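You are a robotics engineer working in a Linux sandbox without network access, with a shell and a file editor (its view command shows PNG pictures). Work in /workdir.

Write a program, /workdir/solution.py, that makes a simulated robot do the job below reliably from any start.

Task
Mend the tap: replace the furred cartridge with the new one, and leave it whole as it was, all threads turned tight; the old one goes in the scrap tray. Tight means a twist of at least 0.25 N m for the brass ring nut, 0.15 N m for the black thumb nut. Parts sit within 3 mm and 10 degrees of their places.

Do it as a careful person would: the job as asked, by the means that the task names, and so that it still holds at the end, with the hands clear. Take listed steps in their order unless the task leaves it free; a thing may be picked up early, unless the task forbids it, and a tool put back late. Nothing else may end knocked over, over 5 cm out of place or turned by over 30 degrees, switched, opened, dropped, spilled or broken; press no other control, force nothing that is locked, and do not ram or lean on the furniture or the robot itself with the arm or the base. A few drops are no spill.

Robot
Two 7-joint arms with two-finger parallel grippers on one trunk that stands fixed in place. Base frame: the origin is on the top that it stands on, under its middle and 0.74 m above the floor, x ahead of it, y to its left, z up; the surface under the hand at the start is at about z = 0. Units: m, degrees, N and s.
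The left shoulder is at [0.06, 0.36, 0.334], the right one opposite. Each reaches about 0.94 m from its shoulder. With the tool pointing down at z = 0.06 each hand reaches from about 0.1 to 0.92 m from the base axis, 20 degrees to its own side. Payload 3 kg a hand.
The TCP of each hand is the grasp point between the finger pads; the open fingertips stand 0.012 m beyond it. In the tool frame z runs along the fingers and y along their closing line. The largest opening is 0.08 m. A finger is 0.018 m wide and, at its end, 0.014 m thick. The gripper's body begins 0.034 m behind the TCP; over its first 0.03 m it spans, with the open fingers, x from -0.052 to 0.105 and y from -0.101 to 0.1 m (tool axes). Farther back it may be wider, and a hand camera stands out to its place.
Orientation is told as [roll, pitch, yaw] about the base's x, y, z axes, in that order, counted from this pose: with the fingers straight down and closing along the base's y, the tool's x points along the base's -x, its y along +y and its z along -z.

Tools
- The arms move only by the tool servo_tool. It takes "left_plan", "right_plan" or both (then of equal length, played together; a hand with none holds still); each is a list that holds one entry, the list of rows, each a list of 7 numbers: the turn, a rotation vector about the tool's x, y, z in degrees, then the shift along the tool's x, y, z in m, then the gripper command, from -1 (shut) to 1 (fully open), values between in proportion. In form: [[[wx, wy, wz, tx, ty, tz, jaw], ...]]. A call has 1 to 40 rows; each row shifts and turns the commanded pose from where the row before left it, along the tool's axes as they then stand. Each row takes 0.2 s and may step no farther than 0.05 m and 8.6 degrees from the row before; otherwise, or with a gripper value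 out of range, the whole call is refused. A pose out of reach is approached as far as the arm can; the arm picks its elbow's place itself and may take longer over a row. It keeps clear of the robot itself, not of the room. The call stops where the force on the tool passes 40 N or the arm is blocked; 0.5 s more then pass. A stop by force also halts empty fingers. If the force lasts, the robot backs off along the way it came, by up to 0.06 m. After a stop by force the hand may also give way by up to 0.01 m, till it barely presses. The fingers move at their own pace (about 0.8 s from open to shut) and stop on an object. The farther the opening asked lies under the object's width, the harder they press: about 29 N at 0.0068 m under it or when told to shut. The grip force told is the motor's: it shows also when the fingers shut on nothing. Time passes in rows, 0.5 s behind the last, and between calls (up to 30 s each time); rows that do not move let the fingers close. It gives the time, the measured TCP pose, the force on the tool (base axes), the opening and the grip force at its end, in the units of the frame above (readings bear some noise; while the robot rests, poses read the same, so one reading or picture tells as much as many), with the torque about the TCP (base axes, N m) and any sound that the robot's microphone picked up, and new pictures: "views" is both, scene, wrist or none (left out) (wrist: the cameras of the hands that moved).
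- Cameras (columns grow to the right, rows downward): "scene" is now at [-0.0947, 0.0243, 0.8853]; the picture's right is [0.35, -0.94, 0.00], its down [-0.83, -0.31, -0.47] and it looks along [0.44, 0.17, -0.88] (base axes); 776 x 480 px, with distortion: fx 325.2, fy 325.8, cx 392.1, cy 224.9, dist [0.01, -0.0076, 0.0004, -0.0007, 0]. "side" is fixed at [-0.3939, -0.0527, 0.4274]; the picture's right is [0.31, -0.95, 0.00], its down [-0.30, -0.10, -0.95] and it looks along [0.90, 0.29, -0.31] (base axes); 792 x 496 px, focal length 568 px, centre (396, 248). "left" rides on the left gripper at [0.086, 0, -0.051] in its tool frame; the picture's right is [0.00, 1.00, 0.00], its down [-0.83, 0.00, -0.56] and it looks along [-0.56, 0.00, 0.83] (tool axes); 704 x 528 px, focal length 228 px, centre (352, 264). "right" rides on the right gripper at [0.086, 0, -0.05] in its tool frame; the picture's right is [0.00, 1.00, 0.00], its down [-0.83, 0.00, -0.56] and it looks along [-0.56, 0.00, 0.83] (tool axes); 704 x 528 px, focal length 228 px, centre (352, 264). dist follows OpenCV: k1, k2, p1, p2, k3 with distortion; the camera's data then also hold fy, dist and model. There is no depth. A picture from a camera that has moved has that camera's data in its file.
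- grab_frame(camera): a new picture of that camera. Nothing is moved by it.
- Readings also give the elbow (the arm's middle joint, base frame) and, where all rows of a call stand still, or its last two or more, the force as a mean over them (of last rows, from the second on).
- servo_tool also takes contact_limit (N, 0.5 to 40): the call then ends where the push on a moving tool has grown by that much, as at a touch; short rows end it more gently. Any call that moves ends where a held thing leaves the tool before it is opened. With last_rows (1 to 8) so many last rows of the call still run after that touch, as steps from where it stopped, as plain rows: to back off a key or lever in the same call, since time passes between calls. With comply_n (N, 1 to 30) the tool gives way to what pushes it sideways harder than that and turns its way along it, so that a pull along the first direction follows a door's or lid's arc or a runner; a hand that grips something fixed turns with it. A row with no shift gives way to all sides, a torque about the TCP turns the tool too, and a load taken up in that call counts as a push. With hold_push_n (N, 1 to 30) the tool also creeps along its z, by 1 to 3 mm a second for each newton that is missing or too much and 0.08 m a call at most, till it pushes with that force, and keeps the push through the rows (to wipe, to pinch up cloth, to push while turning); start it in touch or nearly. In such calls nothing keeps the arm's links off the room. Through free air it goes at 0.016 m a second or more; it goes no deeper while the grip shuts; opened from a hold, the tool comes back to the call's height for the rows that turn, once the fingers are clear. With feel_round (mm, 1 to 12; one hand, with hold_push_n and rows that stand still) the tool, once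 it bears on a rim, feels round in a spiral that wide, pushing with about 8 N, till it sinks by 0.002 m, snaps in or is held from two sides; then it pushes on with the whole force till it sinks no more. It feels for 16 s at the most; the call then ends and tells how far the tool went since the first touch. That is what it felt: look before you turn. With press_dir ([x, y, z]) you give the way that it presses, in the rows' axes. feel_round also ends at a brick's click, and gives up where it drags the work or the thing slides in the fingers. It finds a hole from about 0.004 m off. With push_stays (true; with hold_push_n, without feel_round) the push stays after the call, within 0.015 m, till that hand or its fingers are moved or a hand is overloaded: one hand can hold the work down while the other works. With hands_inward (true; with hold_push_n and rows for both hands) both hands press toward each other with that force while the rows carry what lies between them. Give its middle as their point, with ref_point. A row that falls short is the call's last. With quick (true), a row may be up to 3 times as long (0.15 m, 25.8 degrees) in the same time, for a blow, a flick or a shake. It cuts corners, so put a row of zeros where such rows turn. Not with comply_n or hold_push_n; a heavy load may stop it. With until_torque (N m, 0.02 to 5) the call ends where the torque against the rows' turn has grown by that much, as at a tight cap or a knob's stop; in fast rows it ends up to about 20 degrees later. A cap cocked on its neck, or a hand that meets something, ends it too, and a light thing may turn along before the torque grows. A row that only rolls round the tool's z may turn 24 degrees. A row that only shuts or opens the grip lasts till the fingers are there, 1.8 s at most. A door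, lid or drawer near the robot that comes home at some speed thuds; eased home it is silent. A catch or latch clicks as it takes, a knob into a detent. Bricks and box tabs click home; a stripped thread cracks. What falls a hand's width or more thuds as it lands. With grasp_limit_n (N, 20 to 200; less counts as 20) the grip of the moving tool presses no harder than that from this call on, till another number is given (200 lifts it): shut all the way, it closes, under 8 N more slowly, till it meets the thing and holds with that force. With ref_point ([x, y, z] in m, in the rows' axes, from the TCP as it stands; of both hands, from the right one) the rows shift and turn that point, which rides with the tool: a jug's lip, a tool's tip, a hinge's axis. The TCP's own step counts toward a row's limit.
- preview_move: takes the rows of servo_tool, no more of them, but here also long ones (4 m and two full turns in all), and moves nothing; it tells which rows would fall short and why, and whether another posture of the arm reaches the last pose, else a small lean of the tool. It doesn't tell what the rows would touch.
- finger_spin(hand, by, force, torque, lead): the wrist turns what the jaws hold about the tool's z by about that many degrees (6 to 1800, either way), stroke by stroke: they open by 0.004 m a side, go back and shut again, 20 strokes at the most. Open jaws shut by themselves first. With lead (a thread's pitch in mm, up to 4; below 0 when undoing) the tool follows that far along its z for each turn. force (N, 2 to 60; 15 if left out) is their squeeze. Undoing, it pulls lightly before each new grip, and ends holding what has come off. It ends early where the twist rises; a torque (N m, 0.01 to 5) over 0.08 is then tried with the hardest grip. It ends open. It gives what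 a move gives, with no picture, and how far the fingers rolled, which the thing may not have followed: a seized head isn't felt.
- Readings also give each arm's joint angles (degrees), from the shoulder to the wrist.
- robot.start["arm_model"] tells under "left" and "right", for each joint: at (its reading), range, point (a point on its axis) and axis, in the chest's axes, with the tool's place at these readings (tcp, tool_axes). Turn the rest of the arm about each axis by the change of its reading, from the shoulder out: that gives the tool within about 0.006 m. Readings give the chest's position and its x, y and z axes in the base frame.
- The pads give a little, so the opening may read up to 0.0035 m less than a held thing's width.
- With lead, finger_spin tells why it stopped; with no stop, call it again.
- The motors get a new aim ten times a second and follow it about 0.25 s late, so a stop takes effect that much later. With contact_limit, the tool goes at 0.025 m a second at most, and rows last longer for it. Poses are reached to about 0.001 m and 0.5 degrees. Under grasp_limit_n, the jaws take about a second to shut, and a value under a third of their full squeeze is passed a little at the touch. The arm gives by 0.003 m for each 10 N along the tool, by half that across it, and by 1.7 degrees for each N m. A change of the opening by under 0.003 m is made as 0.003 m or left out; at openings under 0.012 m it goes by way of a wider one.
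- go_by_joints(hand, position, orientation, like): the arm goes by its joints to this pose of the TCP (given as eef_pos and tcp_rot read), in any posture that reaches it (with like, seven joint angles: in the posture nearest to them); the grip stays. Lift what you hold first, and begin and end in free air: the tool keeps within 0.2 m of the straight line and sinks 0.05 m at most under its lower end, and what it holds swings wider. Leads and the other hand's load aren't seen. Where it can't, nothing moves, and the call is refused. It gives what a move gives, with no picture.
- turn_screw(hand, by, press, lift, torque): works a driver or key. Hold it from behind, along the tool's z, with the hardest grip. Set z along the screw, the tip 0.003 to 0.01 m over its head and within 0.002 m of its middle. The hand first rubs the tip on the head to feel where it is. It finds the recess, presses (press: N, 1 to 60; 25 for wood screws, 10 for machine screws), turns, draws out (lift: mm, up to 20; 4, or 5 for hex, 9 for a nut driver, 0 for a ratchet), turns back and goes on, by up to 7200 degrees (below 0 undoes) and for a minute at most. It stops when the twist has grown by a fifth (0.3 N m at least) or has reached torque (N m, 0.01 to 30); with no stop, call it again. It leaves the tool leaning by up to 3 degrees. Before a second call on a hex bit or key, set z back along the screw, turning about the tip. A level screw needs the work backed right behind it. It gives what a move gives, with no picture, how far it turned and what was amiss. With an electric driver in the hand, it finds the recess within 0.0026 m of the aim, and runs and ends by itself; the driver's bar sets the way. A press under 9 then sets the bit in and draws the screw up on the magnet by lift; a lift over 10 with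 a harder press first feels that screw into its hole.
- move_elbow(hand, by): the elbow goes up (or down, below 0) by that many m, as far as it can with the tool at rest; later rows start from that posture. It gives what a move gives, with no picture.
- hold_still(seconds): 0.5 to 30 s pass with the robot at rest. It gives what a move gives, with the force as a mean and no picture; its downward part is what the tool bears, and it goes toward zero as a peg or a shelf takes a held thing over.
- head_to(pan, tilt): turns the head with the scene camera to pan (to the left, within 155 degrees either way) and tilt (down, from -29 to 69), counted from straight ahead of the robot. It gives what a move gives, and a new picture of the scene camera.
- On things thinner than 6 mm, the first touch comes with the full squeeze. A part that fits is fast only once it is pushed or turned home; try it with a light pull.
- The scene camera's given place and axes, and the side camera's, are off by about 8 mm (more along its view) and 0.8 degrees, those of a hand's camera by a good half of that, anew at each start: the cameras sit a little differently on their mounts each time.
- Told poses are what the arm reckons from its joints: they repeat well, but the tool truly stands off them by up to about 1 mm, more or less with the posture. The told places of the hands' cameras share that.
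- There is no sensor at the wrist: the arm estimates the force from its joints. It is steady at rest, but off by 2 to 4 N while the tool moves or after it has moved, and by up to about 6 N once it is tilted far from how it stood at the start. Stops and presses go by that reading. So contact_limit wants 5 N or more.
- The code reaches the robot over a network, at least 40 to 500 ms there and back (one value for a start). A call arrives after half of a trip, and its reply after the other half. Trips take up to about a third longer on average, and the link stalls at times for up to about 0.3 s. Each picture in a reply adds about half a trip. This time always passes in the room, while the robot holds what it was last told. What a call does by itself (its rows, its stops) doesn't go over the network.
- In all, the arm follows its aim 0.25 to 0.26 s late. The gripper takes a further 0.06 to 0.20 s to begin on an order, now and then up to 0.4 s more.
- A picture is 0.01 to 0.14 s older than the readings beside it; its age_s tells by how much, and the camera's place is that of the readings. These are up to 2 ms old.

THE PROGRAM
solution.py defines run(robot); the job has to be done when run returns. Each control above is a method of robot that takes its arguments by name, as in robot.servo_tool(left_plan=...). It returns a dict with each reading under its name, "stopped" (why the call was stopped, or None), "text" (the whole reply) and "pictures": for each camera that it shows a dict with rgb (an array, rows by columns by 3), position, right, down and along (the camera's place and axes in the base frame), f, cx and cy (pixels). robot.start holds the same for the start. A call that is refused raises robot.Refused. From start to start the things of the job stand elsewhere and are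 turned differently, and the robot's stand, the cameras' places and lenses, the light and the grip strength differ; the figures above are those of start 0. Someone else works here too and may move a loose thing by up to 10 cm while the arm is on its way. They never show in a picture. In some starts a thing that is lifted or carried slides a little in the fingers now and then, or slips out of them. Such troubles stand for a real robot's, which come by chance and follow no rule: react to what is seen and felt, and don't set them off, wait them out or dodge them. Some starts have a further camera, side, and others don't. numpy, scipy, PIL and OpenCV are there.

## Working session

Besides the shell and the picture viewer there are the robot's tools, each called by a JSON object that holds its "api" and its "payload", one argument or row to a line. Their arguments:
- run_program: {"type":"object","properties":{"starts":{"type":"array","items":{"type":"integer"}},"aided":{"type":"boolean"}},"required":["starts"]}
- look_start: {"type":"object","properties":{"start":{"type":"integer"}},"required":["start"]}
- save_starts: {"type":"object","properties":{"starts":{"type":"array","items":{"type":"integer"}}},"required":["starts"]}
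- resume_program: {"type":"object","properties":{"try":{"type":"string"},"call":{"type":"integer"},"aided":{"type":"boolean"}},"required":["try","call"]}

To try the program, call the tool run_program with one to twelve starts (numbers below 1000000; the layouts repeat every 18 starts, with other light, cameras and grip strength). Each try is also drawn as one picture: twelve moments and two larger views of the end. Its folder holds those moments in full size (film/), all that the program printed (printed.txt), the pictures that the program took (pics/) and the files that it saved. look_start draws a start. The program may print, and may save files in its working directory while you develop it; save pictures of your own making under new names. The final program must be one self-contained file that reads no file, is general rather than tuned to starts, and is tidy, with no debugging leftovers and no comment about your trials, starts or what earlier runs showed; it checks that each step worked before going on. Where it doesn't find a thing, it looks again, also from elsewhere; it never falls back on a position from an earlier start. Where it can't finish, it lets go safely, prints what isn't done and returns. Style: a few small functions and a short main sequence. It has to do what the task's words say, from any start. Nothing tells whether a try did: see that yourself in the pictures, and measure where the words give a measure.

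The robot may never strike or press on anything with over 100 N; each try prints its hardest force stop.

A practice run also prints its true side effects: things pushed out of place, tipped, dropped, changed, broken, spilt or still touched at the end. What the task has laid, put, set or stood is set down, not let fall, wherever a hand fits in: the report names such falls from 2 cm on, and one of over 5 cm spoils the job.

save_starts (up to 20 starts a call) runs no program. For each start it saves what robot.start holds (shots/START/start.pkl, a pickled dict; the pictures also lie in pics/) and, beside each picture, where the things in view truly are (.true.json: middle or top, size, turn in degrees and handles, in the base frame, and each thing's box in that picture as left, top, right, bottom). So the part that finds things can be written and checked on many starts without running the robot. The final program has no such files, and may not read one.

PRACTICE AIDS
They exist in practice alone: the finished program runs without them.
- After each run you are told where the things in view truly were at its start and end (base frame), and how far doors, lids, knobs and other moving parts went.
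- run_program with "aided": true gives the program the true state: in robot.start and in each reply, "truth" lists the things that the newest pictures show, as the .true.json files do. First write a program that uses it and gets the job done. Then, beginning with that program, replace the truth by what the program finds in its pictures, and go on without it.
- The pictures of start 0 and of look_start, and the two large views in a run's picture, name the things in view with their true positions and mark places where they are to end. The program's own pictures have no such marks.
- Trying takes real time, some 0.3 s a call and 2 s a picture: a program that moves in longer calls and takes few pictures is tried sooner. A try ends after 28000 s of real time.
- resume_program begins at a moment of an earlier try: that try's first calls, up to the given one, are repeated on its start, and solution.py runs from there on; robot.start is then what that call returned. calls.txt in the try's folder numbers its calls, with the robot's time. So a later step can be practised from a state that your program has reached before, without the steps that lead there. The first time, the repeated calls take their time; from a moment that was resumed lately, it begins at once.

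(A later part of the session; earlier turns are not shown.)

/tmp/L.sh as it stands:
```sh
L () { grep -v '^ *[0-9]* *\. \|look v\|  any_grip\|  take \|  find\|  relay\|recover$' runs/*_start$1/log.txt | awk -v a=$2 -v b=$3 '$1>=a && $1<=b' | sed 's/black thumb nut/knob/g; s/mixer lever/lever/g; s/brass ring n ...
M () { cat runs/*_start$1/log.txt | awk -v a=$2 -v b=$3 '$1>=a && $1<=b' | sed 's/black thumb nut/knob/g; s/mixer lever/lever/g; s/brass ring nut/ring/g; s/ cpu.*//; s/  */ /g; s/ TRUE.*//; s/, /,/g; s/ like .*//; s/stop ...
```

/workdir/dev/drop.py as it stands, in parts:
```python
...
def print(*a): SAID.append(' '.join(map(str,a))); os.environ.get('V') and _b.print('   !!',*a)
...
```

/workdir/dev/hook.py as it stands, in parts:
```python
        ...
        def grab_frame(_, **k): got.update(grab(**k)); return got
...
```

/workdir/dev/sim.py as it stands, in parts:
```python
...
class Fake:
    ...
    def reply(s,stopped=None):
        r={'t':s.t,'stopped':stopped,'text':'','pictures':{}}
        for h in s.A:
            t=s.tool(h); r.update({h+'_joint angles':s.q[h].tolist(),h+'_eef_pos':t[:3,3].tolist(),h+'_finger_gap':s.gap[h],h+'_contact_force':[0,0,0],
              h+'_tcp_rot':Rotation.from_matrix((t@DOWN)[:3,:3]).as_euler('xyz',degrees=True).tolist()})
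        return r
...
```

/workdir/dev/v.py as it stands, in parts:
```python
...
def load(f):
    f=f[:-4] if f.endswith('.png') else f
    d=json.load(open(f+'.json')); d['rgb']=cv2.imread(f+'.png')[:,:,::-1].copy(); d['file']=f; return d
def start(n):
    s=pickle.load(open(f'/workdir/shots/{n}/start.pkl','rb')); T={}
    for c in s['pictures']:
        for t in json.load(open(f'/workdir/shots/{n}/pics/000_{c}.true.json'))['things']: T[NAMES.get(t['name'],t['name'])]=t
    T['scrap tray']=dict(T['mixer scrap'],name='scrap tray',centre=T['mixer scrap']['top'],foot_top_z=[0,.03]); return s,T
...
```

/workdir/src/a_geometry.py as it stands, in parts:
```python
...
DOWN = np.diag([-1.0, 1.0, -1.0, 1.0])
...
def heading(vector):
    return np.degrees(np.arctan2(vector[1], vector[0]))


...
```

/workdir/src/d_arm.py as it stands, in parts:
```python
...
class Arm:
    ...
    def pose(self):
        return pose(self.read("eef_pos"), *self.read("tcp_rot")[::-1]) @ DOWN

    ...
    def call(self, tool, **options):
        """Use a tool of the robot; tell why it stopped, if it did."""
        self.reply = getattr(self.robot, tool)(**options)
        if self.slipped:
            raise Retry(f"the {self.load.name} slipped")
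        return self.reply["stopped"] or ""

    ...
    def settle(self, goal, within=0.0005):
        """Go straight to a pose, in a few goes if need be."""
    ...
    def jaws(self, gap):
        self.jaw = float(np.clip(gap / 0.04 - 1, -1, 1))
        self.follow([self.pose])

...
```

{"api": "resume_program", "payload": {
  "try": "021_start137",
  "call": 192,
  "aided": true
}}

```text
start 137: the program ran to its end; ended at 818 s after 161 calls; force stops 0; side effects: mixer nut is still touched; picture: runs/022_start137/film.png
truly, at the start (base frame, m): cartridge middle [0.511, 0.407, 0.04], turned 29.0 degrees; mixer lever middle [0.353, 0.226, 0.139], turned -135.0 degrees; chrome cover middle [0.375, 0.247, 0.112], turned -135.0 degrees; black thumb nut middle [0.375, 0.247, 0.158], turned -135.0 degrees; mixer scrap top [0.184, 0.071, 0.004], turned -135.0 degrees; leaflet middle [0.606, 0.057, 0.133], turned -140.0 degrees
truly, at the end (base frame, m): cartridge middle [0.374, 0.248, 0.118], turned -137.0 degrees; mixer lever middle [0.626, 0.512, 0.011], turned -108.0 degrees; brass ring nut middle [0.375, 0.247, 0.111], turned 46.0 degrees; chrome cover middle [0.527, 0.312, 0.014], turned -126.0 degrees; black thumb nut middle [0.427, 0.451, 0.009], turned 21.0 degrees; furred cartridge middle [0.184, 0.071, 0.044], turned 162.0 degrees; mixer scrap top [0.184, 0.071, 0.004], turned -135.0 degrees; scrap tray middle [0.184, 0.071, 0.015], turned -135.0 degrees; leaflet middle [0.606, 0.057, 0.133], turned -140.0 degrees
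F [-1.7, 1.1, 0.0] T [-0.02, -0.28, -0.02] q7 -143 
  step z 125.2 yaw -87.8 gap 48.1 grip 28.3 F [-1.2, 0.4, 0.7] T [-0.35, -0.07, 0.28] q7 -146 
  step z 125.0 yaw -91.6 gap 48.5 grip 27.7 F [-1.4, 1.6, 1.2] T [-0.36, -0.07, 0.35] q7 -150 
{'yaw': 48.0, 'foot_top_z': [0.102, 0.119], 'centre': [0.375, 0.247, 0.111]}
open z 127.3 yaw -64.2 gap 60.3 grip 0.1 F [-1.4, 1.4, 0.5] T [-0.2, -0.23, 0.18] q7 -124 
shut z 127.3 yaw -64.2 gap 47.7 grip 27.8 F [-1.0, 1.0, 0.8] T [0.14, -0.07, 0.23] q7 -124 
turned z 127.2 yaw -65.0 gap 47.7 grip 28.0 F [-1.2, 1.2, 0.6] T [-0.13, 0.06, -0.17] q7 -125 stopped in row 2 (left hand): the torque grew by the amount asked; the
  step z 127.2 yaw -67.8 gap 47.7 grip 28.1 F [-0.4, 1.0, 0.6] T [-0.48, -0.08, 0.32] q7 -128 
  step z 127.0 yaw -71.9 gap 48.1 grip 27.5 F [-1.1, 0.2, 0.3] T [0.2, 0.07, 0.5] q7 -132 
  step z 127.0 yaw -76.4 gap 48.5 grip 28.2 F [-1.9, 1.1, -0.4] T [-0.21, -0.07, 0.07] q7 -136 
  step z 126.9 yaw -80.4 gap 48.1 grip 28.6 F [-1.1, 0.4, -0.9] T [-0.17, -0.26, 0.16] q7 -140 
  step z 126.9 yaw -84.6 gap 47.7 grip 28.5 F [-0.2, 0.8, -0.7] T [-0.31, -0.08, -0.06] q7 -144 
  step z 126.9 yaw -88.1 gap 47.7 grip 27.9 F [-0.4, 1.0, -0.5] T [-0.23, 0.02, 0.16] q7 -147 
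  step z 126.9 yaw -91.7 gap 47.7 grip 28.0 F [-1.3, 1.2, -0.1] T [-0.3, -0.03, 0.24] q7 -151 
{'yaw': 47.0, 'foot_top_z': [0.102, 0.119], 'centre': [0.375, 0.247, 0.111]}
open z 122.7 yaw -64.2 gap 59.9 grip 0.0 F [-2.7, 0.4, -0.6] T [0.0, -0.22, 0.1] q7 -126 
shut z 122.7 yaw -64.4 gap 48.1 grip 27.8 F [-3.4, 1.4, -0.5] T [-0.41, -0.48, 0.02] q7 -126 
turned z 122.7 yaw -65.4 gap 48.1 grip 28.3 F [-2.3, 0.3, 0.3] T [0.32, -0.11, -0.08] q7 -127 stopped in row 2 (left hand): the torque grew by the amount asked; the
  step z 122.7 yaw -67.9 gap 48.1 grip 28.1 F [-2.5, 1.2, 0.4] T [-0.19, -0.28, 0.39] q7 -129 
  step z 122.7 yaw -72.1 gap 48.5 grip 28.1 F [-1.5, 3.3, -0.8] T [-0.29, -0.29, 0.2] q7 -133 
  step z 122.7 yaw -76.3 gap 48.8 grip 28.4 F [-2.4, 0.5, -0.9] T [0.24, -0.2, 0.34] q7 -137 
  step z 122.7 yaw -80.5 gap 48.8 grip 27.7 F [-1.3, -0.5, -1.0] T [0.39, 0.04, 0.17] q7 -141 
  step z 122.7 yaw -84.7 gap 48.5 grip 28.5 F [-1.5, 1.5, -1.1] T [-0.13, -0.18, -0.2] q7 -145 
  step z 122.7 yaw -88.4 gap 48.1 grip 27.8 F [-1.2, 1.9, -1.6] T [-0.43, 0.06, -0.01] q7 -149 
  step z 122.7 yaw -92.1 gap 48.5 grip 27.8 F [-0.3, 1.3, -1.6] T [-0.3, -0.09, 0.4] q7 -152 
{'yaw': 46.0, 'foot_top_z': [0.102, 0.119], 'centre': [0.375, 0.247, 0.111]}
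```

```bash
cd /workdir; cut -c1-170 runs/022_start137/printed.txt | sed 's/ grip / g/; s/, /,/g' | head -90
```

```text
['stopped','text','t','left_eef_pos','left_tcp_rot','left_contact_force','left_mean force','left_ft_torque','left_finger_gap','left_finger_force','left_joint an
{'yaw': 53.0,'foot_top_z': [0.102,0.119],'centre': [0.375,0.247,0.111]}
open z 123.2 yaw -64.1 gap 59.6 g0.0 F [-1.1,0.9,1.0] T [-0.05,-0.18,0.1] q7 -123 
shut z 123.2 yaw -63.9 gap 48.5 g27.6 F [-1.6,-0.4,1.5] T [0.13,-0.09,0.4] q7 -123 
turned z 123.1 yaw -64.0 gap 48.5 g27.6 F [-1.2,1.3,0.6] T [-0.25,-0.24,-0.03] q7 -123 stopped in row 2 (left hand): the torque grew by the amount asked; the
  step z 123.1 yaw -67.4 gap 48.5 g28.2 F [0.0,1.1,0.6] T [0.33,0.05,0.52] q7 -127 
  step z 123.0 yaw -71.7 gap 48.8 g27.9 F [-2.4,1.9,-0.8] T [-0.41,-0.34,0.34] q7 -131 
  step z 122.9 yaw -75.5 gap 48.8 g27.6 F [-1.5,2.2,-0.9] T [-0.41,-0.28,0.14] q7 -134 
  step z 122.8 yaw -79.8 gap 48.5 g27.2 F [-1.6,1.5,-0.4] T [-0.29,-0.29,-0.02] q7 -138 
  step z 122.7 yaw -83.7 gap 48.1 g26.8 F [-1.2,-0.7,-1.0] T [0.61,0.0,0.31] q7 -142 
  step z 122.8 yaw -87.1 gap 48.5 g27.4 F [-0.1,0.1,-0.7] T [0.34,-0.05,0.55] q7 -145 
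  step z 123.0 yaw -91.4 gap 48.5 g28.5 F [1.8,1.4,-0.2] T [0.16,-0.07,0.5] q7 -149 
{'yaw': 51.0,'foot_top_z': [0.102,0.119],'centre': [0.375,0.247,0.111]}
open z 123.5 yaw -64.3 gap 59.6 g0.1 F [-2.1,1.2,-1.0] T [-0.15,-0.19,0.0] q7 -123 
shut z 123.4 yaw -64.0 gap 48.1 g27.7 F [-3.0,1.7,-0.9] T [-0.39,-0.26,0.1] q7 -123 
turned z 123.4 yaw -64.1 gap 48.1 g27.9 F [-1.9,1.1,-0.8] T [0.11,-0.11,0.04] q7 -123 stopped in row 1 (left hand): the torque grew by the amount asked; the
  step z 123.3 yaw -67.2 gap 48.5 g27.7 F [-1.8,1.2,-0.5] T [0.05,-0.02,0.59] q7 -126 
  step z 123.3 yaw -71.4 gap 48.8 g28.0 F [-1.2,2.2,-0.6] T [-0.34,-0.13,0.11] q7 -130 
  step z 123.2 yaw -75.6 gap 48.8 g28.5 F [-0.5,3.2,-1.4] T [-0.42,-0.2,0.31] q7 -134 
  step z 123.1 yaw -79.8 gap 48.5 g28.5 F [0.0,2.8,-0.7] T [-0.28,-0.03,0.02] q7 -138 
  step z 123.1 yaw -84.0 gap 48.1 g27.9 F [0.9,1.0,-0.4] T [0.24,0.02,0.22] q7 -142 
  step z 123.1 yaw -87.2 gap 48.1 g28.1 F [1.4,2.7,-0.2] T [-0.34,-0.03,0.46] q7 -145 
  step z 123.1 yaw -91.3 gap 48.5 g28.1 F [-1.8,1.3,-1.4] T [0.28,-0.13,0.37] q7 -149 
{'yaw': 50.0,'foot_top_z': [0.102,0.119],'centre': [0.375,0.247,0.111]}
open z 123.8 yaw -64.4 gap 59.6 g0.0 F [-2.1,0.8,-0.1] T [0.01,-0.29,0.04] q7 -124 
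shut z 123.6 yaw -64.1 gap 48.1 g28.0 F [-3.5,4.8,0.7] T [-0.23,-0.42,0.18] q7 -123 
turned z 123.5 yaw -64.3 gap 48.1 g27.7 F [-2.1,0.5,0.0] T [0.17,-0.17,0.2] q7 -124 stopped in row 2 (left hand): the torque grew by the amount asked; the
  step z 123.4 yaw -67.3 gap 48.5 g28.0 F [-0.6,0.2,-0.2] T [0.25,-0.13,0.59] q7 -127 
  step z 123.3 yaw -71.5 gap 48.8 g27.9 F [-0.1,2.4,-0.2] T [-0.33,-0.14,0.16] q7 -131 
  step z 123.1 yaw -75.6 gap 48.8 g27.4 F [-1.4,1.3,0.3] T [0.12,0.12,0.35] q7 -134 
  step z 123.1 yaw -79.8 gap 48.5 g27.7 F [0.1,0.1,1.1] T [0.02,0.01,0.31] q7 -138 
  step z 123.0 yaw -84.2 gap 48.1 g27.9 F [-0.8,0.7,0.3] T [0.12,-0.07,0.18] q7 -142 
  step z 123.2 yaw -87.5 gap 48.1 g27.9 F [-1.0,1.9,-0.6] T [-0.33,0.01,0.32] q7 -146 
  step z 123.5 yaw -91.5 gap 48.5 g28.0 F [0.6,1.8,-0.5] T [-0.39,-0.06,0.27] q7 -150 
{'yaw': 49.0,'foot_top_z': [0.102,0.119],'centre': [0.375,0.247,0.111]}
open z 123.4 yaw -64.0 gap 59.6 g0.1 F [-1.8,0.3,-0.7] T [-0.03,-0.16,0.17] q7 -124 
shut z 123.3 yaw -63.8 gap 48.1 g27.4 F [-3.1,4.8,-0.1] T [-0.41,-0.3,0.16] q7 -124 
turned z 123.3 yaw -64.2 gap 48.1 g27.7 F [-1.4,0.8,0.2] T [-0.13,-0.12,-0.04] q7 -124 stopped in row 2 (left hand): the torque grew by the amount asked; the
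  step z 123.2 yaw -66.9 gap 48.5 g28.4 F [-2.5,-0.9,0.2] T [0.21,-0.19,0.71] q7 -127 
  step z 123.1 yaw -71.1 gap 48.8 g27.8 F [-1.4,0.9,0.0] T [-0.33,-0.12,0.16] q7 -131 
  step z 123.1 yaw -75.7 gap 48.8 g27.6 F [-0.9,0.9,-0.5] T [-0.35,-0.12,0.14] q7 -135 
  step z 123.1 yaw -79.5 gap 48.5 g27.9 F [-0.6,2.0,0.1] T [0.05,0.06,0.29] q7 -139 
  step z 123.0 yaw -83.8 gap 48.5 g28.1 F [-0.4,1.0,0.4] T [0.21,0.06,0.1] q7 -143 
  step z 123.0 yaw -87.1 gap 48.1 g27.9 F [-1.7,0.2,-0.6] T [0.21,-0.07,0.6] q7 -146 
  step z 122.9 yaw -91.5 gap 48.5 g27.6 F [-1.4,-0.6,-1.5] T [0.47,-0.19,0.56] q7 -150 
{'yaw': 48.0,'foot_top_z': [0.102,0.119],'centre': [0.375,0.247,0.111]}
open z 125.4 yaw -64.1 gap 59.6 g0.1 F [-2.3,0.3,0.0] T [0.01,-0.38,0.14] q7 -124 
shut z 125.3 yaw -64.1 gap 48.1 g28.5 F [-2.0,1.1,0.2] T [-0.2,-0.49,-0.01] q7 -124 
turned z 125.3 yaw -64.5 gap 48.1 g28.0 F [-2.2,0.7,0.1] T [0.17,-0.33,0.1] q7 -124 stopped in row 2 (left hand): the torque grew by the amount asked; the
  step z 125.3 yaw -67.5 gap 48.1 g27.6 F [-1.9,0.6,0.0] T [-0.09,-0.21,0.55] q7 -127 
  step z 125.2 yaw -71.7 gap 48.5 g27.7 F [-2.7,0.1,-0.3] T [0.26,-0.08,0.44] q7 -131 
  step z 125.2 yaw -75.7 gap 48.8 g28.1 F [-1.2,1.8,-0.4] T [-0.49,-0.18,0.22] q7 -135 
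  step z 125.1 yaw -79.8 gap 48.5 g27.9 F [-1.7,-0.4,0.5] T [0.14,-0.16,0.4] q7 -139 
  step z 125.3 yaw -84.2 gap 48.1 g27.7 F [-1.7,1.1,0.0] T [-0.02,-0.28,-0.02] q7 -143 
  step z 125.2 yaw -87.8 gap 48.1 g28.3 F [-1.2,0.4,0.7] T [-0.35,-0.07,0.28] q7 -146 
  step z 125.0 yaw -91.6 gap 48.5 g27.7 F [-1.4,1.6,1.2] T [-0.36,-0.07,0.35] q7 -150 
{'yaw': 48.0,'foot_top_z': [0.102,0.119],'centre': [0.375,0.247,0.111]}
open z 127.3 yaw -64.2 gap 60.3 g0.1 F [-1.4,1.4,0.5] T [-0.2,-0.23,0.18] q7 -124 
shut z 127.3 yaw -64.2 gap 47.7 g27.8 F [-1.0,1.0,0.8] T [0.14,-0.07,0.23] q7 -124 
turned z 127.2 yaw -65.0 gap 47.7 g28.0 F [-1.2,1.2,0.6] T [-0.13,0.06,-0.17] q7 -125 stopped in row 2 (left hand): the torque grew by the amount asked; the
  step z 127.2 yaw -67.8 gap 47.7 g28.1 F [-0.4,1.0,0.6] T [-0.48,-0.08,0.32] q7 -128 
  step z 127.0 yaw -71.9 gap 48.1 g27.5 F [-1.1,0.2,0.3] T [0.2,0.07,0.5] q7 -132 
  step z 127.0 yaw -76.4 gap 48.5 g28.2 F [-1.9,1.1,-0.4] T [-0.21,-0.07,0.07] q7 -136 
  step z 126.9 yaw -80.4 gap 48.1 g28.6 F [-1.1,0.4,-0.9] T [-0.17,-0.26,0.16] q7 -140 
  step z 126.9 yaw -84.6 gap 47.7 g28.5 F [-0.2,0.8,-0.7] T [-0.31,-0.08,-0.06] q7 -144 
  step z 126.9 yaw -88.1 gap 47.7 g27.9 F [-0.4,1.0,-0.5] T [-0.23,0.02,0.16] q7 -147 
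  step z 126.9 yaw -91.7 gap 47.7 g28.0 F [-1.3,1.2,-0.1] T [-0.3,-0.03,0.24] q7 -151 
{'yaw': 47.0,'foot_top_z': [0.102,0.119],'centre': [0.375,0.247,0.111]}
open z 122.7 yaw -64.2 gap 59.9 g0.0 F [-2.7,0.4,-0.6] T [0.0,-0.22,0.1] q7 -126 
shut z 122.7 yaw -64.4 gap 48.1 g27.8 F [-3.4,1.4,-0.5] T [-0.41,-0.48,0.02] q7 -126 
turned z 122.7 yaw -65.4 gap 48.1 g28.3 F [-2.3,0.3,0.3] T [0.32,-0.11,-0.08] q7 -127 stopped in row 2 (left hand): the torque grew by the amount asked; the
  step z 122.7 yaw -67.9 gap 48.1 g28.1 F [-2.5,1.2,0.4] T [-0.19,-0.28,0.39] q7 -129 
  step z 122.7 yaw -72.1 gap 48.5 g28.1 F [-1.5,3.3,-0.8] T [-0.29,-0.29,0.2] q7 -133 
  step z 122.7 yaw -76.3 gap 48.8 g28.4 F [-2.4,0.5,-0.9] T [0.24,-0.2,0.34] q7 -137 
  step z 122.7 yaw -80.5 gap 48.8 g27.7 F [-1.3,-0.5,-1.0] T [0.39,0.04,0.17] q7 -141 
  step z 122.7 yaw -84.7 gap 48.5 g28.5 F [-1.5,1.5,-1.1] T [-0.13,-0.18,-0.2] q7 -145 
  step z 122.7 yaw -88.4 gap 48.1 g27.8 F [-1.2,1.9,-1.6] T [-0.43,0.06,-0.01] q7 -149 
  step z 122.7 yaw -92.1 gap 48.5 g27.8 F [-0.3,1.3,-1.6] T [-0.3,-0.09,0.4] q7 -152 
{'yaw': 46.0,'foot_top_z': [0.102,0.119],'centre': [0.375,0.247,0.111]}
```

```bash
cd /workdir; cat > dev/ring2.py <<'EOF'


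def run(robot):
    hand = "left"
    class A(Arm):
        def __init__(self):
            self.robot, self.hand, self.reply, self.load, self.jaw = robot, hand, robot.start, None, 0.8
    arm = A()
    axis = (0.3748, 0.2472)
    def ring():
        g = robot.grab_frame(camera=hand)
        t = [t for t in g.get("truth", []) if "ring" in t["name"]]
        return t and (t[0]["yaw"], t[0]["foot_top_z"])
    yaw0 = heading(arm.pose[:3, 1]) - 90
    print(ring())
    for k, torque in enumerate((0.1, 0.1, 0.15, 0.2, 0.25, 0.25, 0.3, 0.3, 0.35, 0.35, 0.35, 0.4, 0.4, 0.4, 0.45, 0.45)):
        arm.jaws(0.06)
        arm.settle(pose((*axis, 0.1255), heading(arm.pose[:3, 1]) - 90) @ DOWN)
        t = arm.reply["t"]
        stopped = arm.call("finger_spin", hand=hand, by=360 if k < 2 else 180, lead=1.5, force=20, torque=torque)
        text = [l for l in arm.reply["text"].split("\n") if l.startswith(("heard", "fingers"))]
        print(torque, "%.0f s" % (arm.reply["t"] - t), "z %.1f" % (1000 * arm.pose[2, 3]), stopped, text, ring(), flush=True)
        if k == 1: print(arm.reply["text"], list(arm.reply))
EOF
cat src/a_geometry.py src/b_things.py src/d_arm.py dev/ring2.py > solution.py
```

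```text
(no output)
```

{"api": "resume_program", "payload": {
  "try": "021_start137",
  "call": 190,
  "aided": true
}}

```text
start 137: the program ran to its end; ended at 1015 s after 83 calls; force stops 0; side effects: none; picture: runs/023_start137/film.png
truly, at the start (base frame, m): cartridge middle [0.511, 0.407, 0.04], turned 29.0 degrees; mixer lever middle [0.353, 0.226, 0.139], turned -135.0 degrees; chrome cover middle [0.375, 0.247, 0.112], turned -135.0 degrees; black thumb nut middle [0.375, 0.247, 0.158], turned -135.0 degrees; mixer scrap top [0.184, 0.071, 0.004], turned -135.0 degrees; leaflet middle [0.606, 0.057, 0.133], turned -140.0 degrees
truly, at the end (base frame, m): cartridge middle [0.374, 0.248, 0.118], turned -136.0 degrees; mixer lever middle [0.626, 0.512, 0.011], turned -108.0 degrees; brass ring nut middle [0.375, 0.247, 0.111], turned 49.0 degrees; chrome cover middle [0.527, 0.312, 0.014], turned -126.0 degrees; black thumb nut middle [0.427, 0.451, 0.009], turned 21.0 degrees; furred cartridge middle [0.184, 0.071, 0.044], turned 162.0 degrees; mixer scrap top [0.184, 0.071, 0.004], turned -135.0 degrees; scrap tray middle [0.184, 0.071, 0.015], turned -135.0 degrees; leaflet middle [0.606, 0.057, 0.133], turned -140.0 degrees
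25.6, -9.6, -6.7, 168.2, -3.7, 21.2, 54.9]
left_elbow: [0.089, 0.3571, 0.6589]
right_eef_pos: [0.2224, -0.0615, 0.6199]
right_tcp_rot: [0.2, 0.1, 61.4]
right_contact_force: [-1.6, -0.1, 0.9]
right_mean force: [-1.46, -0.18, 0.81]
right_ft_torque: [0.08, -0.21, 0.14]
right_finger_gap: 0.0799
right_finger_force: 0.1
right_joint angles: [59.0, -31.8, 1.4, 106.5, 1.0, 105.4, -1.0]
right_elbow: [0.008, -0.4421, 0.6461]
chest position: [0.0001, -0.0, 0.3339]
chest axes: [[1.0, 0.0, 0.0], [0.0, 1.0, 0.0], [0.0, 0.0, 1.0]]
head pan, tilt: [17.5, 63.0]
fingers rolled: 2.0
strokes: 2
stopped: the twist at the wrist rose to the torque asked for ['stopped', 'text', 't', 'left_eef_pos', 'left_tcp_rot', 'left_contact_force', 'left_mean force', 'left_ft_torque', 'left_finger_gap', 'left_finger_force', 'left_joint angles', 'left_elbow', 'right_eef_pos', 'right_tcp_rot', 'right_contact_force', 'right_mean force', 'right_ft_torque', 'right_finger_gap', 'right_finger_force', 'right_joint angles', 'right_elbow', 'chest position', 'chest axes', 'head pan, tilt', 'fingers rolled', 'strokes', 'truth', 'pictures']
0.15 13 s z 126.2 the twist at the wrist rose to the torque asked for ['fingers rolled: 1.0'] (55.0, [0.102, 0.119])
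0.2 13 s z 124.8 the twist at the wrist rose to the torque asked for ['fingers rolled: 1.0'] (55.0, [0.102, 0.119])
0.25 13 s z 126.3 the twist at the wrist rose to the torque asked for ['fingers rolled: 1.0'] (55.0, [0.102, 0.119])
0.25 13 s z 125.3 the twist at the wrist rose to the torque asked for ['fingers rolled: 1.0'] (54.0, [0.102, 0.119])
0.3 11 s z 125.5  ['fingers rolled: 180.0'] (49.0, [0.102, 0.119])
0.3 13 s z 124.6 the twist at the wrist rose to the torque asked for ['fingers rolled: 2.0'] (49.0, [0.102, 0.119])
0.35 37 s z 124.3 the twist at the wrist rose to the torque asked for ['fingers rolled: 104.0'] (49.0, [0.102, 0.119])
0.35 30 s z 125.8  ['fingers rolled: 180.0'] (47.0, [0.102, 0.119])
0.35 12 s z 125.4 the twist at the wrist rose to the torque asked for ['fingers rolled: 1.0'] (47.0, [0.102, 0.119])
0.4 20 s z 126.2  ['fingers rolled: 180.0'] (46.0, [0.102, 0.119])
0.4 18 s z 124.8 the twist at the wrist rose to the torque asked for ['fingers rolled: 79.0'] (46.0, [0.102, 0.119])
0.4 30 s z 126.1  ['fingers rolled: 180.0'] (46.0, [0.102, 0.119])
0.45 29 s z 127.2 the twist at the wrist rose to the torque asked for ['fingers rolled: 132.0'] (50.0, [0.102, 0.119])
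0.45 19 s z 126.4  ['fingers rolled: 180.0'] (49.0, [0.102, 0.119])
```

```bash
cd /workdir; cut -c1-400 runs/023_start137/printed.txt | head -60;  for r in runs/0*_start*/log.txt; do awk '/fit_on black/{f=1} f' $r | grep -E ' spin \(' | awk -v r=$r '{n++; last=$0} END{if(n) {match(last,/rolled: [-0-9.]*/); printf "%s:%d(%s) ", substr(r,6,12), n, substr(last,RSTART+8,RLENGTH-10)}}'; done
```

```text
(49.0, [0.103, 0.12])
0.1 62 s z 123.1 the twist at the wrist rose to the torque asked for ['fingers rolled: 341.0'] (54.0, [0.102, 0.119])
0.1 12 s z 125.1 the twist at the wrist rose to the torque asked for ['fingers rolled: 2.0'] (55.0, [0.102, 0.119])
t: 709.1
left_eef_pos: [0.3743, 0.2471, 0.1251]
left_tcp_rot: [0.0, -0.3, 32.5]
left_contact_force: [-1.3, 1.9, -0.2]
left_mean force: [-1.37, 1.83, -0.19]
left_ft_torque: [-0.2, -0.28, -0.07]
left_finger_gap: 0.0733
left_finger_force: 0.0
left_joint angles: [25.6, -9.6, -6.7, 168.2, -3.7, 21.2, 54.9]
left_elbow: [0.089, 0.3571, 0.6589]
right_eef_pos: [0.2224, -0.0615, 0.6199]
right_tcp_rot: [0.2, 0.1, 61.4]
right_contact_force: [-1.6, -0.1, 0.9]
right_mean force: [-1.46, -0.18, 0.81]
right_ft_torque: [0.08, -0.21, 0.14]
right_finger_gap: 0.0799
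right_finger_force: 0.1
right_joint angles: [59.0, -31.8, 1.4, 106.5, 1.0, 105.4, -1.0]
right_elbow: [0.008, -0.4421, 0.6461]
chest position: [0.0001, -0.0, 0.3339]
chest axes: [[1.0, 0.0, 0.0], [0.0, 1.0, 0.0], [0.0, 0.0, 1.0]]
head pan, tilt: [17.5, 63.0]
fingers rolled: 2.0
strokes: 2
stopped: the twist at the wrist rose to the torque asked for ['stopped', 'text', 't', 'left_eef_pos', 'left_tcp_rot', 'left_contact_force', 'left_mean force', 'left_ft_torque', 'left_finger_gap', 'left_finger_force', 'left_joint angles', 'left_elbow', 'right_eef_pos', 'right_tcp_rot', 'right_contact_force', 'right_mean force', 'right_ft_torque', 'right_finger_gap', 'right_finger_force', 'right_joi
0.15 13 s z 126.2 the twist at the wrist rose to the torque asked for ['fingers rolled: 1.0'] (55.0, [0.102, 0.119])
0.2 13 s z 124.8 the twist at the wrist rose to the torque asked for ['fingers rolled: 1.0'] (55.0, [0.102, 0.119])
0.25 13 s z 126.3 the twist at the wrist rose to the torque asked for ['fingers rolled: 1.0'] (55.0, [0.102, 0.119])
0.25 13 s z 125.3 the twist at the wrist rose to the torque asked for ['fingers rolled: 1.0'] (54.0, [0.102, 0.119])
0.3 11 s z 125.5  ['fingers rolled: 180.0'] (49.0, [0.102, 0.119])
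0.3 13 s z 124.6 the twist at the wrist rose to the torque asked for ['fingers rolled: 2.0'] (49.0, [0.102, 0.119])
0.35 37 s z 124.3 the twist at the wrist rose to the torque asked for ['fingers rolled: 104.0'] (49.0, [0.102, 0.119])
0.35 30 s z 125.8  ['fingers rolled: 180.0'] (47.0, [0.102, 0.119])
0.35 12 s z 125.4 the twist at the wrist rose to the torque asked for ['fingers rolled: 1.0'] (47.0, [0.102, 0.119])
0.4 20 s z 126.2  ['fingers rolled: 180.0'] (46.0, [0.102, 0.119])
0.4 18 s z 124.8 the twist at the wrist rose to the torque asked for ['fingers rolled: 79.0'] (46.0, [0.102, 0.119])
0.4 30 s z 126.1  ['fingers rolled: 180.0'] (46.0, [0.102, 0.119])
0.45 29 s z 127.2 the twist at the wrist rose to the torque asked for ['fingers rolled: 132.0'] (50.0, [0.102, 0.119])
0.45 19 s z 126.4  ['fingers rolled: 180.0'] (49.0, [0.102, 0.119])
016_start3/l:4(64) 018_start112:4(124) 019_start120:4(114) 019_start123:4(244) 019_start124:4(126) 021_start132:4(45) 021_start133:4(38) 021_start134:6(179) 021_start135:6(123) 021_start137:4(301) 021_start138:4(125) 
```

```bash
cd /workdir; grep -H -E "= confirm (brass|black).*TRUE" runs/*/log.txt | grep -E "z\[0.1" | sed 's/runs.//; s/.log.txt//; s/  */ /g; s/black thumb nut/knob/; s/brass ring nut/ring/; s/ cpu.*//; s/= confirm//' | cut -c1-150 | head -60; ls runs | tr '\n' ' '
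```

```text
016_start2: 113  knob@(375.2 247.4 149.3 y-135 t0) share 0.66 TRUE [0.375, 0.247, 0.158] z[0.15, 0.167] y-135.0 t0
016_start2: 336  ring@(375.2 247.4 101.7 y-135 t0) share 0.66 TRUE [0.375, 0.247, 0.11] z[0.102, 0.119] y-135.0 t0
016_start2: 679  ring@(375.2 247.4 102.0 y-135 t0) share 0.74 TRUE [0.375, 0.247, 0.111] z[0.102, 0.119] y43.0 t0
016_start3: 110  knob@(318.7 -190.5 149.9 y-45 t0) share 0.60 TRUE [0.318, -0.191, 0.158] z[0.15, 0.167] y-45.0 t0
016_start3: 302  ring@(318.7 -190.5 102.2 y-45 t0) share 0.71 TRUE [0.318, -0.191, 0.11] z[0.102, 0.119] y-45.0 t0
016_start3: 666  ring@(318.7 -190.5 101.5 y-45 t0) share 0.75 TRUE [0.318, -0.191, 0.111] z[0.102, 0.119] y-105.0 t0
016_start3: 862  knob@(318.7 -190.5 149.4 y-45 t0) share 0.66 TRUE [0.318, -0.191, 0.158] z[0.15, 0.167] y-25.0 t0
017_start12: 104  knob@(375.1 247.5 149.8 y-135 t0) share 0.62 TRUE [0.375, 0.247, 0.158] z[0.15, 0.167] y-135.0 t0
017_start12: 305  ring@(375.1 247.5 101.8 y-135 t0) share 0.71 TRUE [0.375, 0.247, 0.11] z[0.102, 0.119] y-135.0 t0
017_start3: 101  knob@(318.5 -190.5 149.9 y-45 t0) share 0.60 TRUE [0.318, -0.191, 0.158] z[0.15, 0.167] y-45.0 t0
017_start3: 283  ring@(318.5 -190.5 101.5 y-45 t0) share 0.70 TRUE [0.318, -0.191, 0.11] z[0.102, 0.119] y-45.0 t0
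020_start0: 100  knob@(375.2 247.2 150.1 y-135 t0) share 0.56 TRUE [0.375, 0.247, 0.158] z[0.15, 0.167] y-135.0 t0
020_start11: 108  knob@(374.6 247.3 150.3 y-135 t0) share 0.60 TRUE [0.375, 0.247, 0.158] z[0.15, 0.167] y-135.0 t0
020_start13: 98  knob@(318.6 -190.9 149.8 y-45 t0) share 0.59 TRUE [0.318, -0.191, 0.158] z[0.15, 0.167] y-45.0 t0
020_start16: 122  knob@(339.3 212.1 149.4 y-135 t0) share 0.54 TRUE [0.339, 0.212, 0.158] z[0.15, 0.167] y-135.0 t0
020_start3: 98  knob@(318.5 -190.5 150.0 y-45 t0) share 0.59 TRUE [0.318, -0.191, 0.158] z[0.15, 0.167] y-45.0 t0
020_start4: 105  knob@(374.8 247.4 149.8 y-135 t0) share 0.53 TRUE [0.375, 0.247, 0.158] z[0.15, 0.167] y-135.0 t0
020_start7: 102  knob@(375.0 247.6 149.9 y-135 t0) share 0.57 TRUE [0.375, 0.247, 0.158] z[0.15, 0.167] y-135.0 t0
020_start8: 103  knob@(318.4 -191.2 150.1 y-45 t0) share 0.59 TRUE [0.318, -0.191, 0.158] z[0.15, 0.167] y-45.0 t0
002_start0 003_start0 004_start0 005_start0 006_start0 007_start0 008_start0 009_start0 010_start0 011_start0 012_start1 012_start3 012_start5 012_start6 013_start1 013_start3 013_start5 013_start6 013_start7 013_start8 014_start1 014_start3 015_start0 015_start1 015_start12 015_start14 015_start15 015_start17 015_start2 015_start3 015_start4 015_start6 015_start7 015_start8 016_start2 016_start3 017_start12 017_start3 018_start100 018_start101 018_start102 018_start103 018_start104 018_start105 018_start106 018_start107 018_start112 018_start113 018_start114 018_start115 019_start120 019_start121 019_start122 019_start123 019_start124 019_start125 019_start126 019_start127 019_start128 019_start129 019_start130 019_start131 020_start0 020_start11 020_start13 020_start16 020_start3 020_start4 020_start7 020_start8 021_start132 021_start133 021_start134 021_start135 021_start136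 021_start137 021_start138 021_start139 022_start137 023_start137 
```

```bash
cd /workdir; source /tmp/L.sh; M 136 670 990 170 | grep -v look | head -50
```

```text
 671 . r joints (317.7 -191.0 200.0 y-45 t0) gap 47.9 F [-1.6,-1.9,0.6] q [34,-31,0,171,0,40,-101]
 671 = grasp [-0.1 -0.2 0.9] tilt 0.8 turn 0.8 share 0.51 (317.7 -191.0 181.0 y9 t0) 
 671 insert (318.4 -190.8 121.0 y-45 t180)
 676 . r creep (318.4 -191.2 125.9 y-46 t0) gap 47.9 F [-1.4,-0.4,2.2] q [34,-14,-1,173,-1,21,-101] STOP16 changed by as much as was asked; the 
 676 spin ring@(318.4 -190.8 107.0 y-45 t0) 1
 697 . r spin (318.4 -190.9 124.4 y134 t0) gap 73.1 F [-1.6,-0.1,0.3] q [8,-15,32,172,22,22,64] ['fingers rolled: 360.0']
 698 . r rows (318.4 -190.9 124.3 y134 t0) gap 60.2 F [-1.6,0.0,0.3] q [8,-15,32,172,22,22,64] 
 699 . r rows (318.7 -191.0 126.3 y134 t0) gap 60.2 F [-1.7,-0.8,0.8] q [8,-16,32,172,21,23,64] 
 730 . r spin (318.0 -190.8 124.6 y134 t0) gap 73.1 F [-2.2,-0.3,0.3] q [9,-15,30,172,21,22,65] ['fingers rolled: 360.0']
 731 . r rows (318.0 -190.8 124.5 y134 t0) gap 60.2 F [-2.3,-0.3,0.3] q [9,-15,30,172,21,22,65] 
 732 . r rows (318.0 -190.5 125.9 y134 t0) gap 60.2 F [-1.8,-0.8,-1.0] q [9,-15,31,172,20,23,66] 
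 763 . r spin (318.4 -191.0 124.4 y134 t0) gap 72.2 F [-0.9,-0.3,0.7] q [10,-15,29,172,19,23,66] ['fingers rolled: 360.0']
 765 . r rows (318.4 -191.0 124.3 y134 t0) gap 60.2 F [-0.9,-0.3,0.7] q [10,-15,29,172,19,22,66] 
 766 . r rows (318.7 -191.0 125.8 y134 t0) gap 60.2 F [-0.8,-0.9,0.0] q [10,-15,29,172,19,23,66] 
 800 . r spin (317.7 -190.5 128.4 y134 t0) gap 72.2 F [-1.9,-0.2,1.6] q [10,-16,30,172,20,23,66] ['fingers rolled: 360.0']
 801 . r rows (317.7 -190.5 128.4 y134 t0) gap 60.2 F [-1.9,-0.2,1.6] q [10,-16,30,172,20,23,66] 
 802 . r rows (317.9 -190.6 126.4 y134 t0) gap 60.2 F [-2.4,-0.9,1.2] q [10,-15,29,172,20,23,65] 
 803 . r rows (318.4 -191.2 125.7 y134 t0) gap 60.2 F [-2.3,-0.1,1.2] q [9,-15,30,172,19,22,66] 
 867 . r spin (317.5 -191.9 125.0 y43 t0) gap 73.4 F [-1.7,-0.9,-0.1] q [-33,-63,86,166,79,64,120] ['fingers rolled: 243.0']
 869 . r rows (317.5 -191.9 124.9 y43 t0) gap 60.5 F [-1.8,-0.9,0.0] q [-33,-63,86,166,79,64,120] 
 870 . r rows (317.5 -191.9 124.9 y43 t0) gap 60.5 F [-1.8,-0.8,0.0] q [-33,-63,86,166,79,64,120] 
 871 . r rows (317.5 -191.9 124.9 y43 t0) gap 60.5 F [-1.8,-0.8,0.0] q [-33,-63,86,166,79,64,120] 
 872 . r rows (317.5 -191.9 124.9 y43 t0) gap 60.5 F [-1.8,-0.9,0.0] q [-33,-63,86,166,79,64,120] 
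 873 . r rows (317.5 -191.9 124.9 y43 t0) gap 60.5 F [-1.8,-0.9,0.0] q [-33,-63,86,166,79,64,120] 
 904 . r spin (317.5 -191.8 124.5 y43 t0) gap 48.4 F [-1.2,-0.9,0.9] q [-33,-63,87,166,80,65,120] the arm has no room for the strokes ['fingers rolled: 2.0']
 905 . r rows (317.5 -191.8 124.5 y43 t0) gap 60.2 F [-0.9,-1.2,1.2] q [-33,-63,87,166,80,65,120] 
 906 . r rows (317.5 -191.8 124.5 y43 t0) gap 60.2 F [-0.9,-1.2,1.2] q [-33,-63,87,166,80,65,120] 
 907 . r rows (317.5 -191.8 124.5 y43 t0) gap 60.2 F [-0.9,-1.2,1.1] q [-33,-63,87,166,80,65,120] 
 909 . r rows (317.5 -191.8 124.5 y43 t0) gap 60.2 F [-0.9,-1.2,1.1] q [-33,-63,87,166,80,65,120] 
 910 . r rows (317.5 -191.8 124.5 y43 t0) gap 60.2 F [-0.9,-1.2,1.1] q [-33,-63,87,166,80,65,120] 
 941 . r spin (317.5 -191.7 124.0 y43 t0) gap 48.4 F [-1.2,-0.9,1.4] q [-34,-64,87,166,80,66,120] the arm has no room for the strokes ['fingers rolled: 2.0']
 943 . r rows (317.5 -191.7 124.0 y43 t0) gap 60.2 F [-0.8,-1.1,1.1] q [-34,-64,87,166,80,66,120] 
 944 . r rows (317.5 -191.7 124.0 y43 t0) gap 60.2 F [-0.8,-1.1,1.1] q [-34,-64,87,166,80,66,120] 
 945 . r rows (317.6 -191.7 124.0 y43 t0) gap 60.2 F [-0.9,-1.1,1.0] q [-34,-64,87,166,80,66,120] 
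 946 . r rows (317.6 -191.7 124.0 y43 t0) gap 60.2 F [-0.8,-1.1,1.1] q [-34,-64,87,166,80,66,120] 
 947 . r rows (317.6 -191.7 124.0 y43 t0) gap 60.2 F [-0.8,-1.1,1.1] q [-34,-64,87,166,80,66,120] 
 978 . r spin (317.6 -191.6 123.7 y42 t0) gap 48.4 F [-1.3,-0.9,1.3] q [-34,-64,87,166,80,66,120] the arm has no room for the strokes ['fingers rolled: 2.0']
 978 !!! Trying again: the ring does not turn as it should.
 978 recover
 980 . r rows (317.6 -191.7 123.7 y42 t0) gap 70.3 F [-0.8,-1.2,1.3] q [-34,-64,87,166,80,66,120] 
 981 . r rows (317.6 -191.7 123.7 y42 t0) gap 70.3 F [-0.9,-1.3,1.3] q [-34,-64,87,166,80,66,120] 
 981 fit_on ring@(318.4 -190.8 107.0 y-45 t0)
 981 take ring@(318.4 -190.8 107.0 y-45 t0)
 982 . r rows (317.6 -191.7 123.7 y42 t0) gap 70.3 F [-0.9,-1.3,1.3] q [-34,-64,87,166,80,66,120] 
 982 !!! Trying again: there is no free way for the hand.
 982 recover
 984 . r rows (317.6 -191.7 123.7 y42 t0) gap 80.1 F [-0.9,-1.3,1.3] q [-34,-64,87,166,80,66,120] 
 985 . r rows (317.6 -191.7 123.7 y42 t0) gap 80.1 F [-0.9,-1.2,1.3] q [-34,-64,87,166,80,66,120] 
 985 fit_on ring@(318.4 -190.8 107.0 y-45 t0)
 985 take ring@(318.4 -190.8 107.0 y-45 t0)
```

```bash
cd /workdir; python3 - <<'EOF'
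import pickle,glob,numpy as np
s=pickle.load(open(sorted(glob.glob('shots/*/start.pkl'))[0],'rb'))
for h in ('left','right'):
    m=s['arm_model'][h]
    for k in m: print(h,k,np.round(m[k],3).tolist())
EOF
grep -h ' spin (' runs/0{18,19,20,21}*/log.txt | grep ' r spin' | sed 's/.* q \[//; s/\].*//' | awk -F, '{print int($3/10)*10}' | sort -n | uniq -c | tr '\n' ' '; echo; grep -h ' spin (' runs/0{18,19,20,21}*/log.txt | grep ' l spin' | sed 's/.* q \[//; s/\].*//' | awk -F, '{print int($3/10)*10}' | sort -n | uniq -c | tr '\n' ' '
```

```text
left at [-21.06, -24.83, -0.58, 143.86, -0.24, 60.92, -21.42]
left range [[-164.0, 164.0], [-99.0, 99.0], [-164.0, 164.0], [6.0, 174.0], [-164.0, 164.0], [-33.0, 179.0], [-209.0, 119.0]]
left point [[0.06, 0.36, 0.0], [0.06, 0.36, 0.0], [-0.064, 0.312, 0.287], [0.006, 0.34, 0.322], [0.355, 0.478, 0.207], [0.355, 0.478, 0.207], [0.437, 0.51, 0.1]]
left axis [[0.0, 0.0, -1.0], [-0.359, 0.933, 0.0], [0.392, 0.151, -0.908], [-0.368, 0.93, -0.004], [-0.814, -0.32, 0.485], [-0.366, 0.931, -0.001], [-0.001, 0.0, 1.0]]
      2 -50      12 -40      13 -30      25 -20       4 -10      21 0       4 10      12 20      12 30       4 80 
      3 -50       2 -40      18 -30      27 -20      10 -10      18 0      20 10      44 20      14 30      18 40       5 50       2 60       1 70 Traceback (most recent call last):
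  File "<stdin>", line 5, in <module>
    return _wrapfunc(a, 'round', decimals=decimals, out=out)
    return _wrapit(obj, method, *args, **kwds)
    result = getattr(arr, method)(*args, **kwds)
numpy._core._exceptions._UFuncOutputCastingError: Cannot cast ufunc 'multiply' output from dtype('float64') to dtype('bool') with casting rule 'same_kind'
```

```bash
cd /workdir; source /tmp/L.sh; L 139 0 2000 | grep -v "recognise\|inspect" | tail -32 | head -24; M 139 0 2000 170 | grep -A14 "take new" | head -24; ls shots | tr '\n' ' '; cat dev/plan.py
```

```text
 543 = any_grip new cartridge@(82.3 -161.9 0.0 y68 t0) [right (82.3 -161.9 64.0 y158 t125) 0.009] share 0.55 
 546 = confirm new cartridge@(82.4 -161.9 0.0 y69 t0) share 0.56 
 550 !!! Trying again: the fingers met something on the way down.
 554 fit_on new cartridge@(82.4 -161.9 0.0 y69 t0)
 554 = any_grip new cartridge@(82.4 -161.9 0.0 y69 t0) [right (82.4 -161.9 64.0 y159 t125) 0.009] share 0.56 
 557 = confirm new cartridge@(82.5 -162.2 0.0 y69 t0) share 0.57 
 561 !!! Trying again: the fingers met something on the way down.
 566 fit_on new cartridge@(82.5 -162.2 0.0 y69 t0)
 566 = any_grip new cartridge@(82.5 -162.2 0.0 y69 t0) [right (82.5 -162.2 64.0 y159 t125) 0.009] share 0.57 
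 569 = confirm new cartridge@(82.2 -162.2 0.0 y69 t0) share 0.56 
 573 !!! Trying again: the fingers met something on the way down.
 577 fit_on new cartridge@(82.2 -162.2 0.0 y69 t0)
 577 = any_grip new cartridge@(82.2 -162.2 0.0 y69 t0) [right (82.2 -162.2 64.0 y159 t125) 0.009] share 0.56 
 580 = confirm new cartridge@(82.4 -162.2 0.0 y69 t0) share 0.56 
 584 !!! Trying again: the fingers met something on the way down.
 588 fit_on new cartridge@(82.4 -162.2 0.0 y69 t0)
 588 = any_grip new cartridge@(82.4 -162.2 0.0 y69 t0) [right (82.4 -162.2 64.0 y159 t125) 0.009] share 0.56 
 591 = confirm new cartridge@(82.2 -162.1 0.0 y69 t0) share 0.56 
 596 !!! Trying again: the fingers met something on the way down.
 600 fit_on new cartridge@(82.2 -162.1 0.0 y69 t0)
 600 = any_grip new cartridge@(82.2 -162.1 0.0 y69 t0) [right (82.2 -162.1 64.0 y159 t125) 0.009] share 0.56 
 603 = confirm new cartridge@(82.4 -162.2 0.0 y69 t0) share 0.55 
 607 !!! Trying again: the fingers met something on the way down.
 611 fit_on new cartridge@(82.4 -162.2 0.0 y69 t0)
 493 take new cartridge@(82.2 -162.9 0.0 y69 t0)
 493 any_grip new cartridge@(82.2 -162.9 0.0 y69 t0)
 493 = any_grip new cartridge@(82.2 -162.9 0.0 y69 t0) [right (82.2 -162.9 64.0 y159 t125) 0.009] share 0.59 
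 495 . r rows (496.0 -382.0 157.5 y-90 t0) gap 30.5 F [0.3,-0.5,-0.2] q [-3,0,0,149,0,32,-93] 
 499 . r joints (178.5 -200.1 149.7 y159 t55) gap 30.5 F [1.0,-0.9,0.2] q [21,-12,2,169,37,73,16]
 500 . r rows (179.9 -200.5 136.7 y159 t55) gap 30.5 F [-2.1,-1.5,2.2] q [21,-8,2,168,38,70,14] 
 500 look v034
 500 = confirm new cartridge@(82.1 -162.2 0.0 y69 t0) share 0.56 
 503 . r creep (150.4 -189.5 114.8 y159 t55) gap 30.5 F [-0.4,-0.3,0.2] q [25,-6,5,172,45,65,12] 
 504 . r creep (150.5 -189.5 114.9 y159 t55) gap 30.5 F [-0.5,-0.4,0.3] q [25,-6,5,172,45,65,12] 
 504 !!! Trying again: the fingers met something on the way down.
 504 recover
 506 . r rows (150.4 -189.5 114.8 y159 t55) gap 52.6 F [-0.5,-0.5,0.4] q [25,-6,5,172,45,65,12] 
 509 . r rows (243.2 -225.6 185.2 y159 t55) gap 52.6 F [-1.0,-1.4,-0.2] q [16,-10,-3,159,28,82,17] 
 509 fit_on new cartridge@(82.1 -162.2 0.0 y69 t0)
--
 509 take new cartridge@(82.1 -162.2 0.0 y69 t0)
 509 any_grip new cartridge@(82.1 -162.2 0.0 y69 t0)
 509 = any_grip new cartridge@(82.1 -162.2 0.0 y69 t0) [right (82.1 -162.2 64.0 y159 t125) 0.009] share 0.56 
 510 . r rows (243.3 -225.5 185.2 y159 t55) gap 31.4 F [-0.9,-1.4,-0.5] q [16,-10,-3,159,28,82,17] 
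 512 . r joints (179.0 -199.3 136.8 y159 t55) gap 31.4 F [0.4,-0.9,-0.1] q [21,-8,2,168,38,70,15]
 512 look v035
 512 = confirm new cartridge@(82.3 -162.3 0.0 y69 t0) share 0.55 
 515 . r creep (148.8 -187.6 113.9 y159 t55) gap 31.4 F [-1.3,-1.6,1.3] q [25,-6,6,172,46,64,12] 
0 1 10 11 12 13 14 15 16 17 2 3 4 5 6 7 8 9 import sys; sys.path.insert(0,'/workdir')
exec(open('/workdir/dev/v.py').read())
for f in ('d_arm','e_find','f_job'): exec(compile(open(f'/workdir/src/{f}.py').read(),f,'exec'))
class R:
    class Refused(Exception): pass
def job(n):
    s,T=start(n); r=R(); r.start=s; J=Fitter(r); S=J.scene
    k=T['black thumb nut']; S.place_tap(pose((*k['centre'][:2],0),k['yaw']),S.parts[:5])
    S.tray.pose=true_pose(T['scrap tray']); S.leaflet.pose=pose((*T['leaflet']['centre'][:2],0),T['leaflet']['yaw']); S.new.pose=true_pose(T['new cartridge'])
    J.arm=J.worker=J.arms[k['centre'][1]<0]
    t=grid(S.tap.pose[:3,3],.8,.02); l=apply(inv(S.tap.pose),t)
    S.map_table(t,(abs(l[:,0])<.7)&(l[:,1]>-.36)&(l[:,1]<.49)&(KDTree(S.obstacles()[:,:2]).query(t[:,:2])[0]>.015))
    return J,S,T
def P(v): return None if v is None else '(%.0f %.0f %.0f y%.0f t%.0f)' % (*v[:3, 3] * 1000, heading(v[:3, 0]), tilt(v))
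def state(run,v,layout,ql=None,qr=None):
    """The job as it stood at a picture, with the arms at these joints."""
    J,_,T=job(layout); S0=J.scene; S,vs=replay(run,v); S.table,S.sides=S0.table,S0.sides; J.scene=S
    if S.wall.pose is None: S.wall.pose=S0.wall.pose
    for a,q in zip(J.arms,(ql,qr)): put_arm(a,a.solve(a.parking) if q is None else np.array(q,float))
    return J,S,vs
def put_arm(a,q,gap=None):
    t=a.forward(q)[0]; a.reply=dict(a.reply); h=a.hand
    a.reply[h+'_joint angles']=q; a.reply[h+'_eef_pos']=t[:3,3]; a.reply[h+'_tcp_rot']=Rotation.from_matrix((t@DOWN)[:3,:3]).as_euler('xyz',degrees=True)
    if gap is not None: a.reply[h+'_finger_gap']=gap
```

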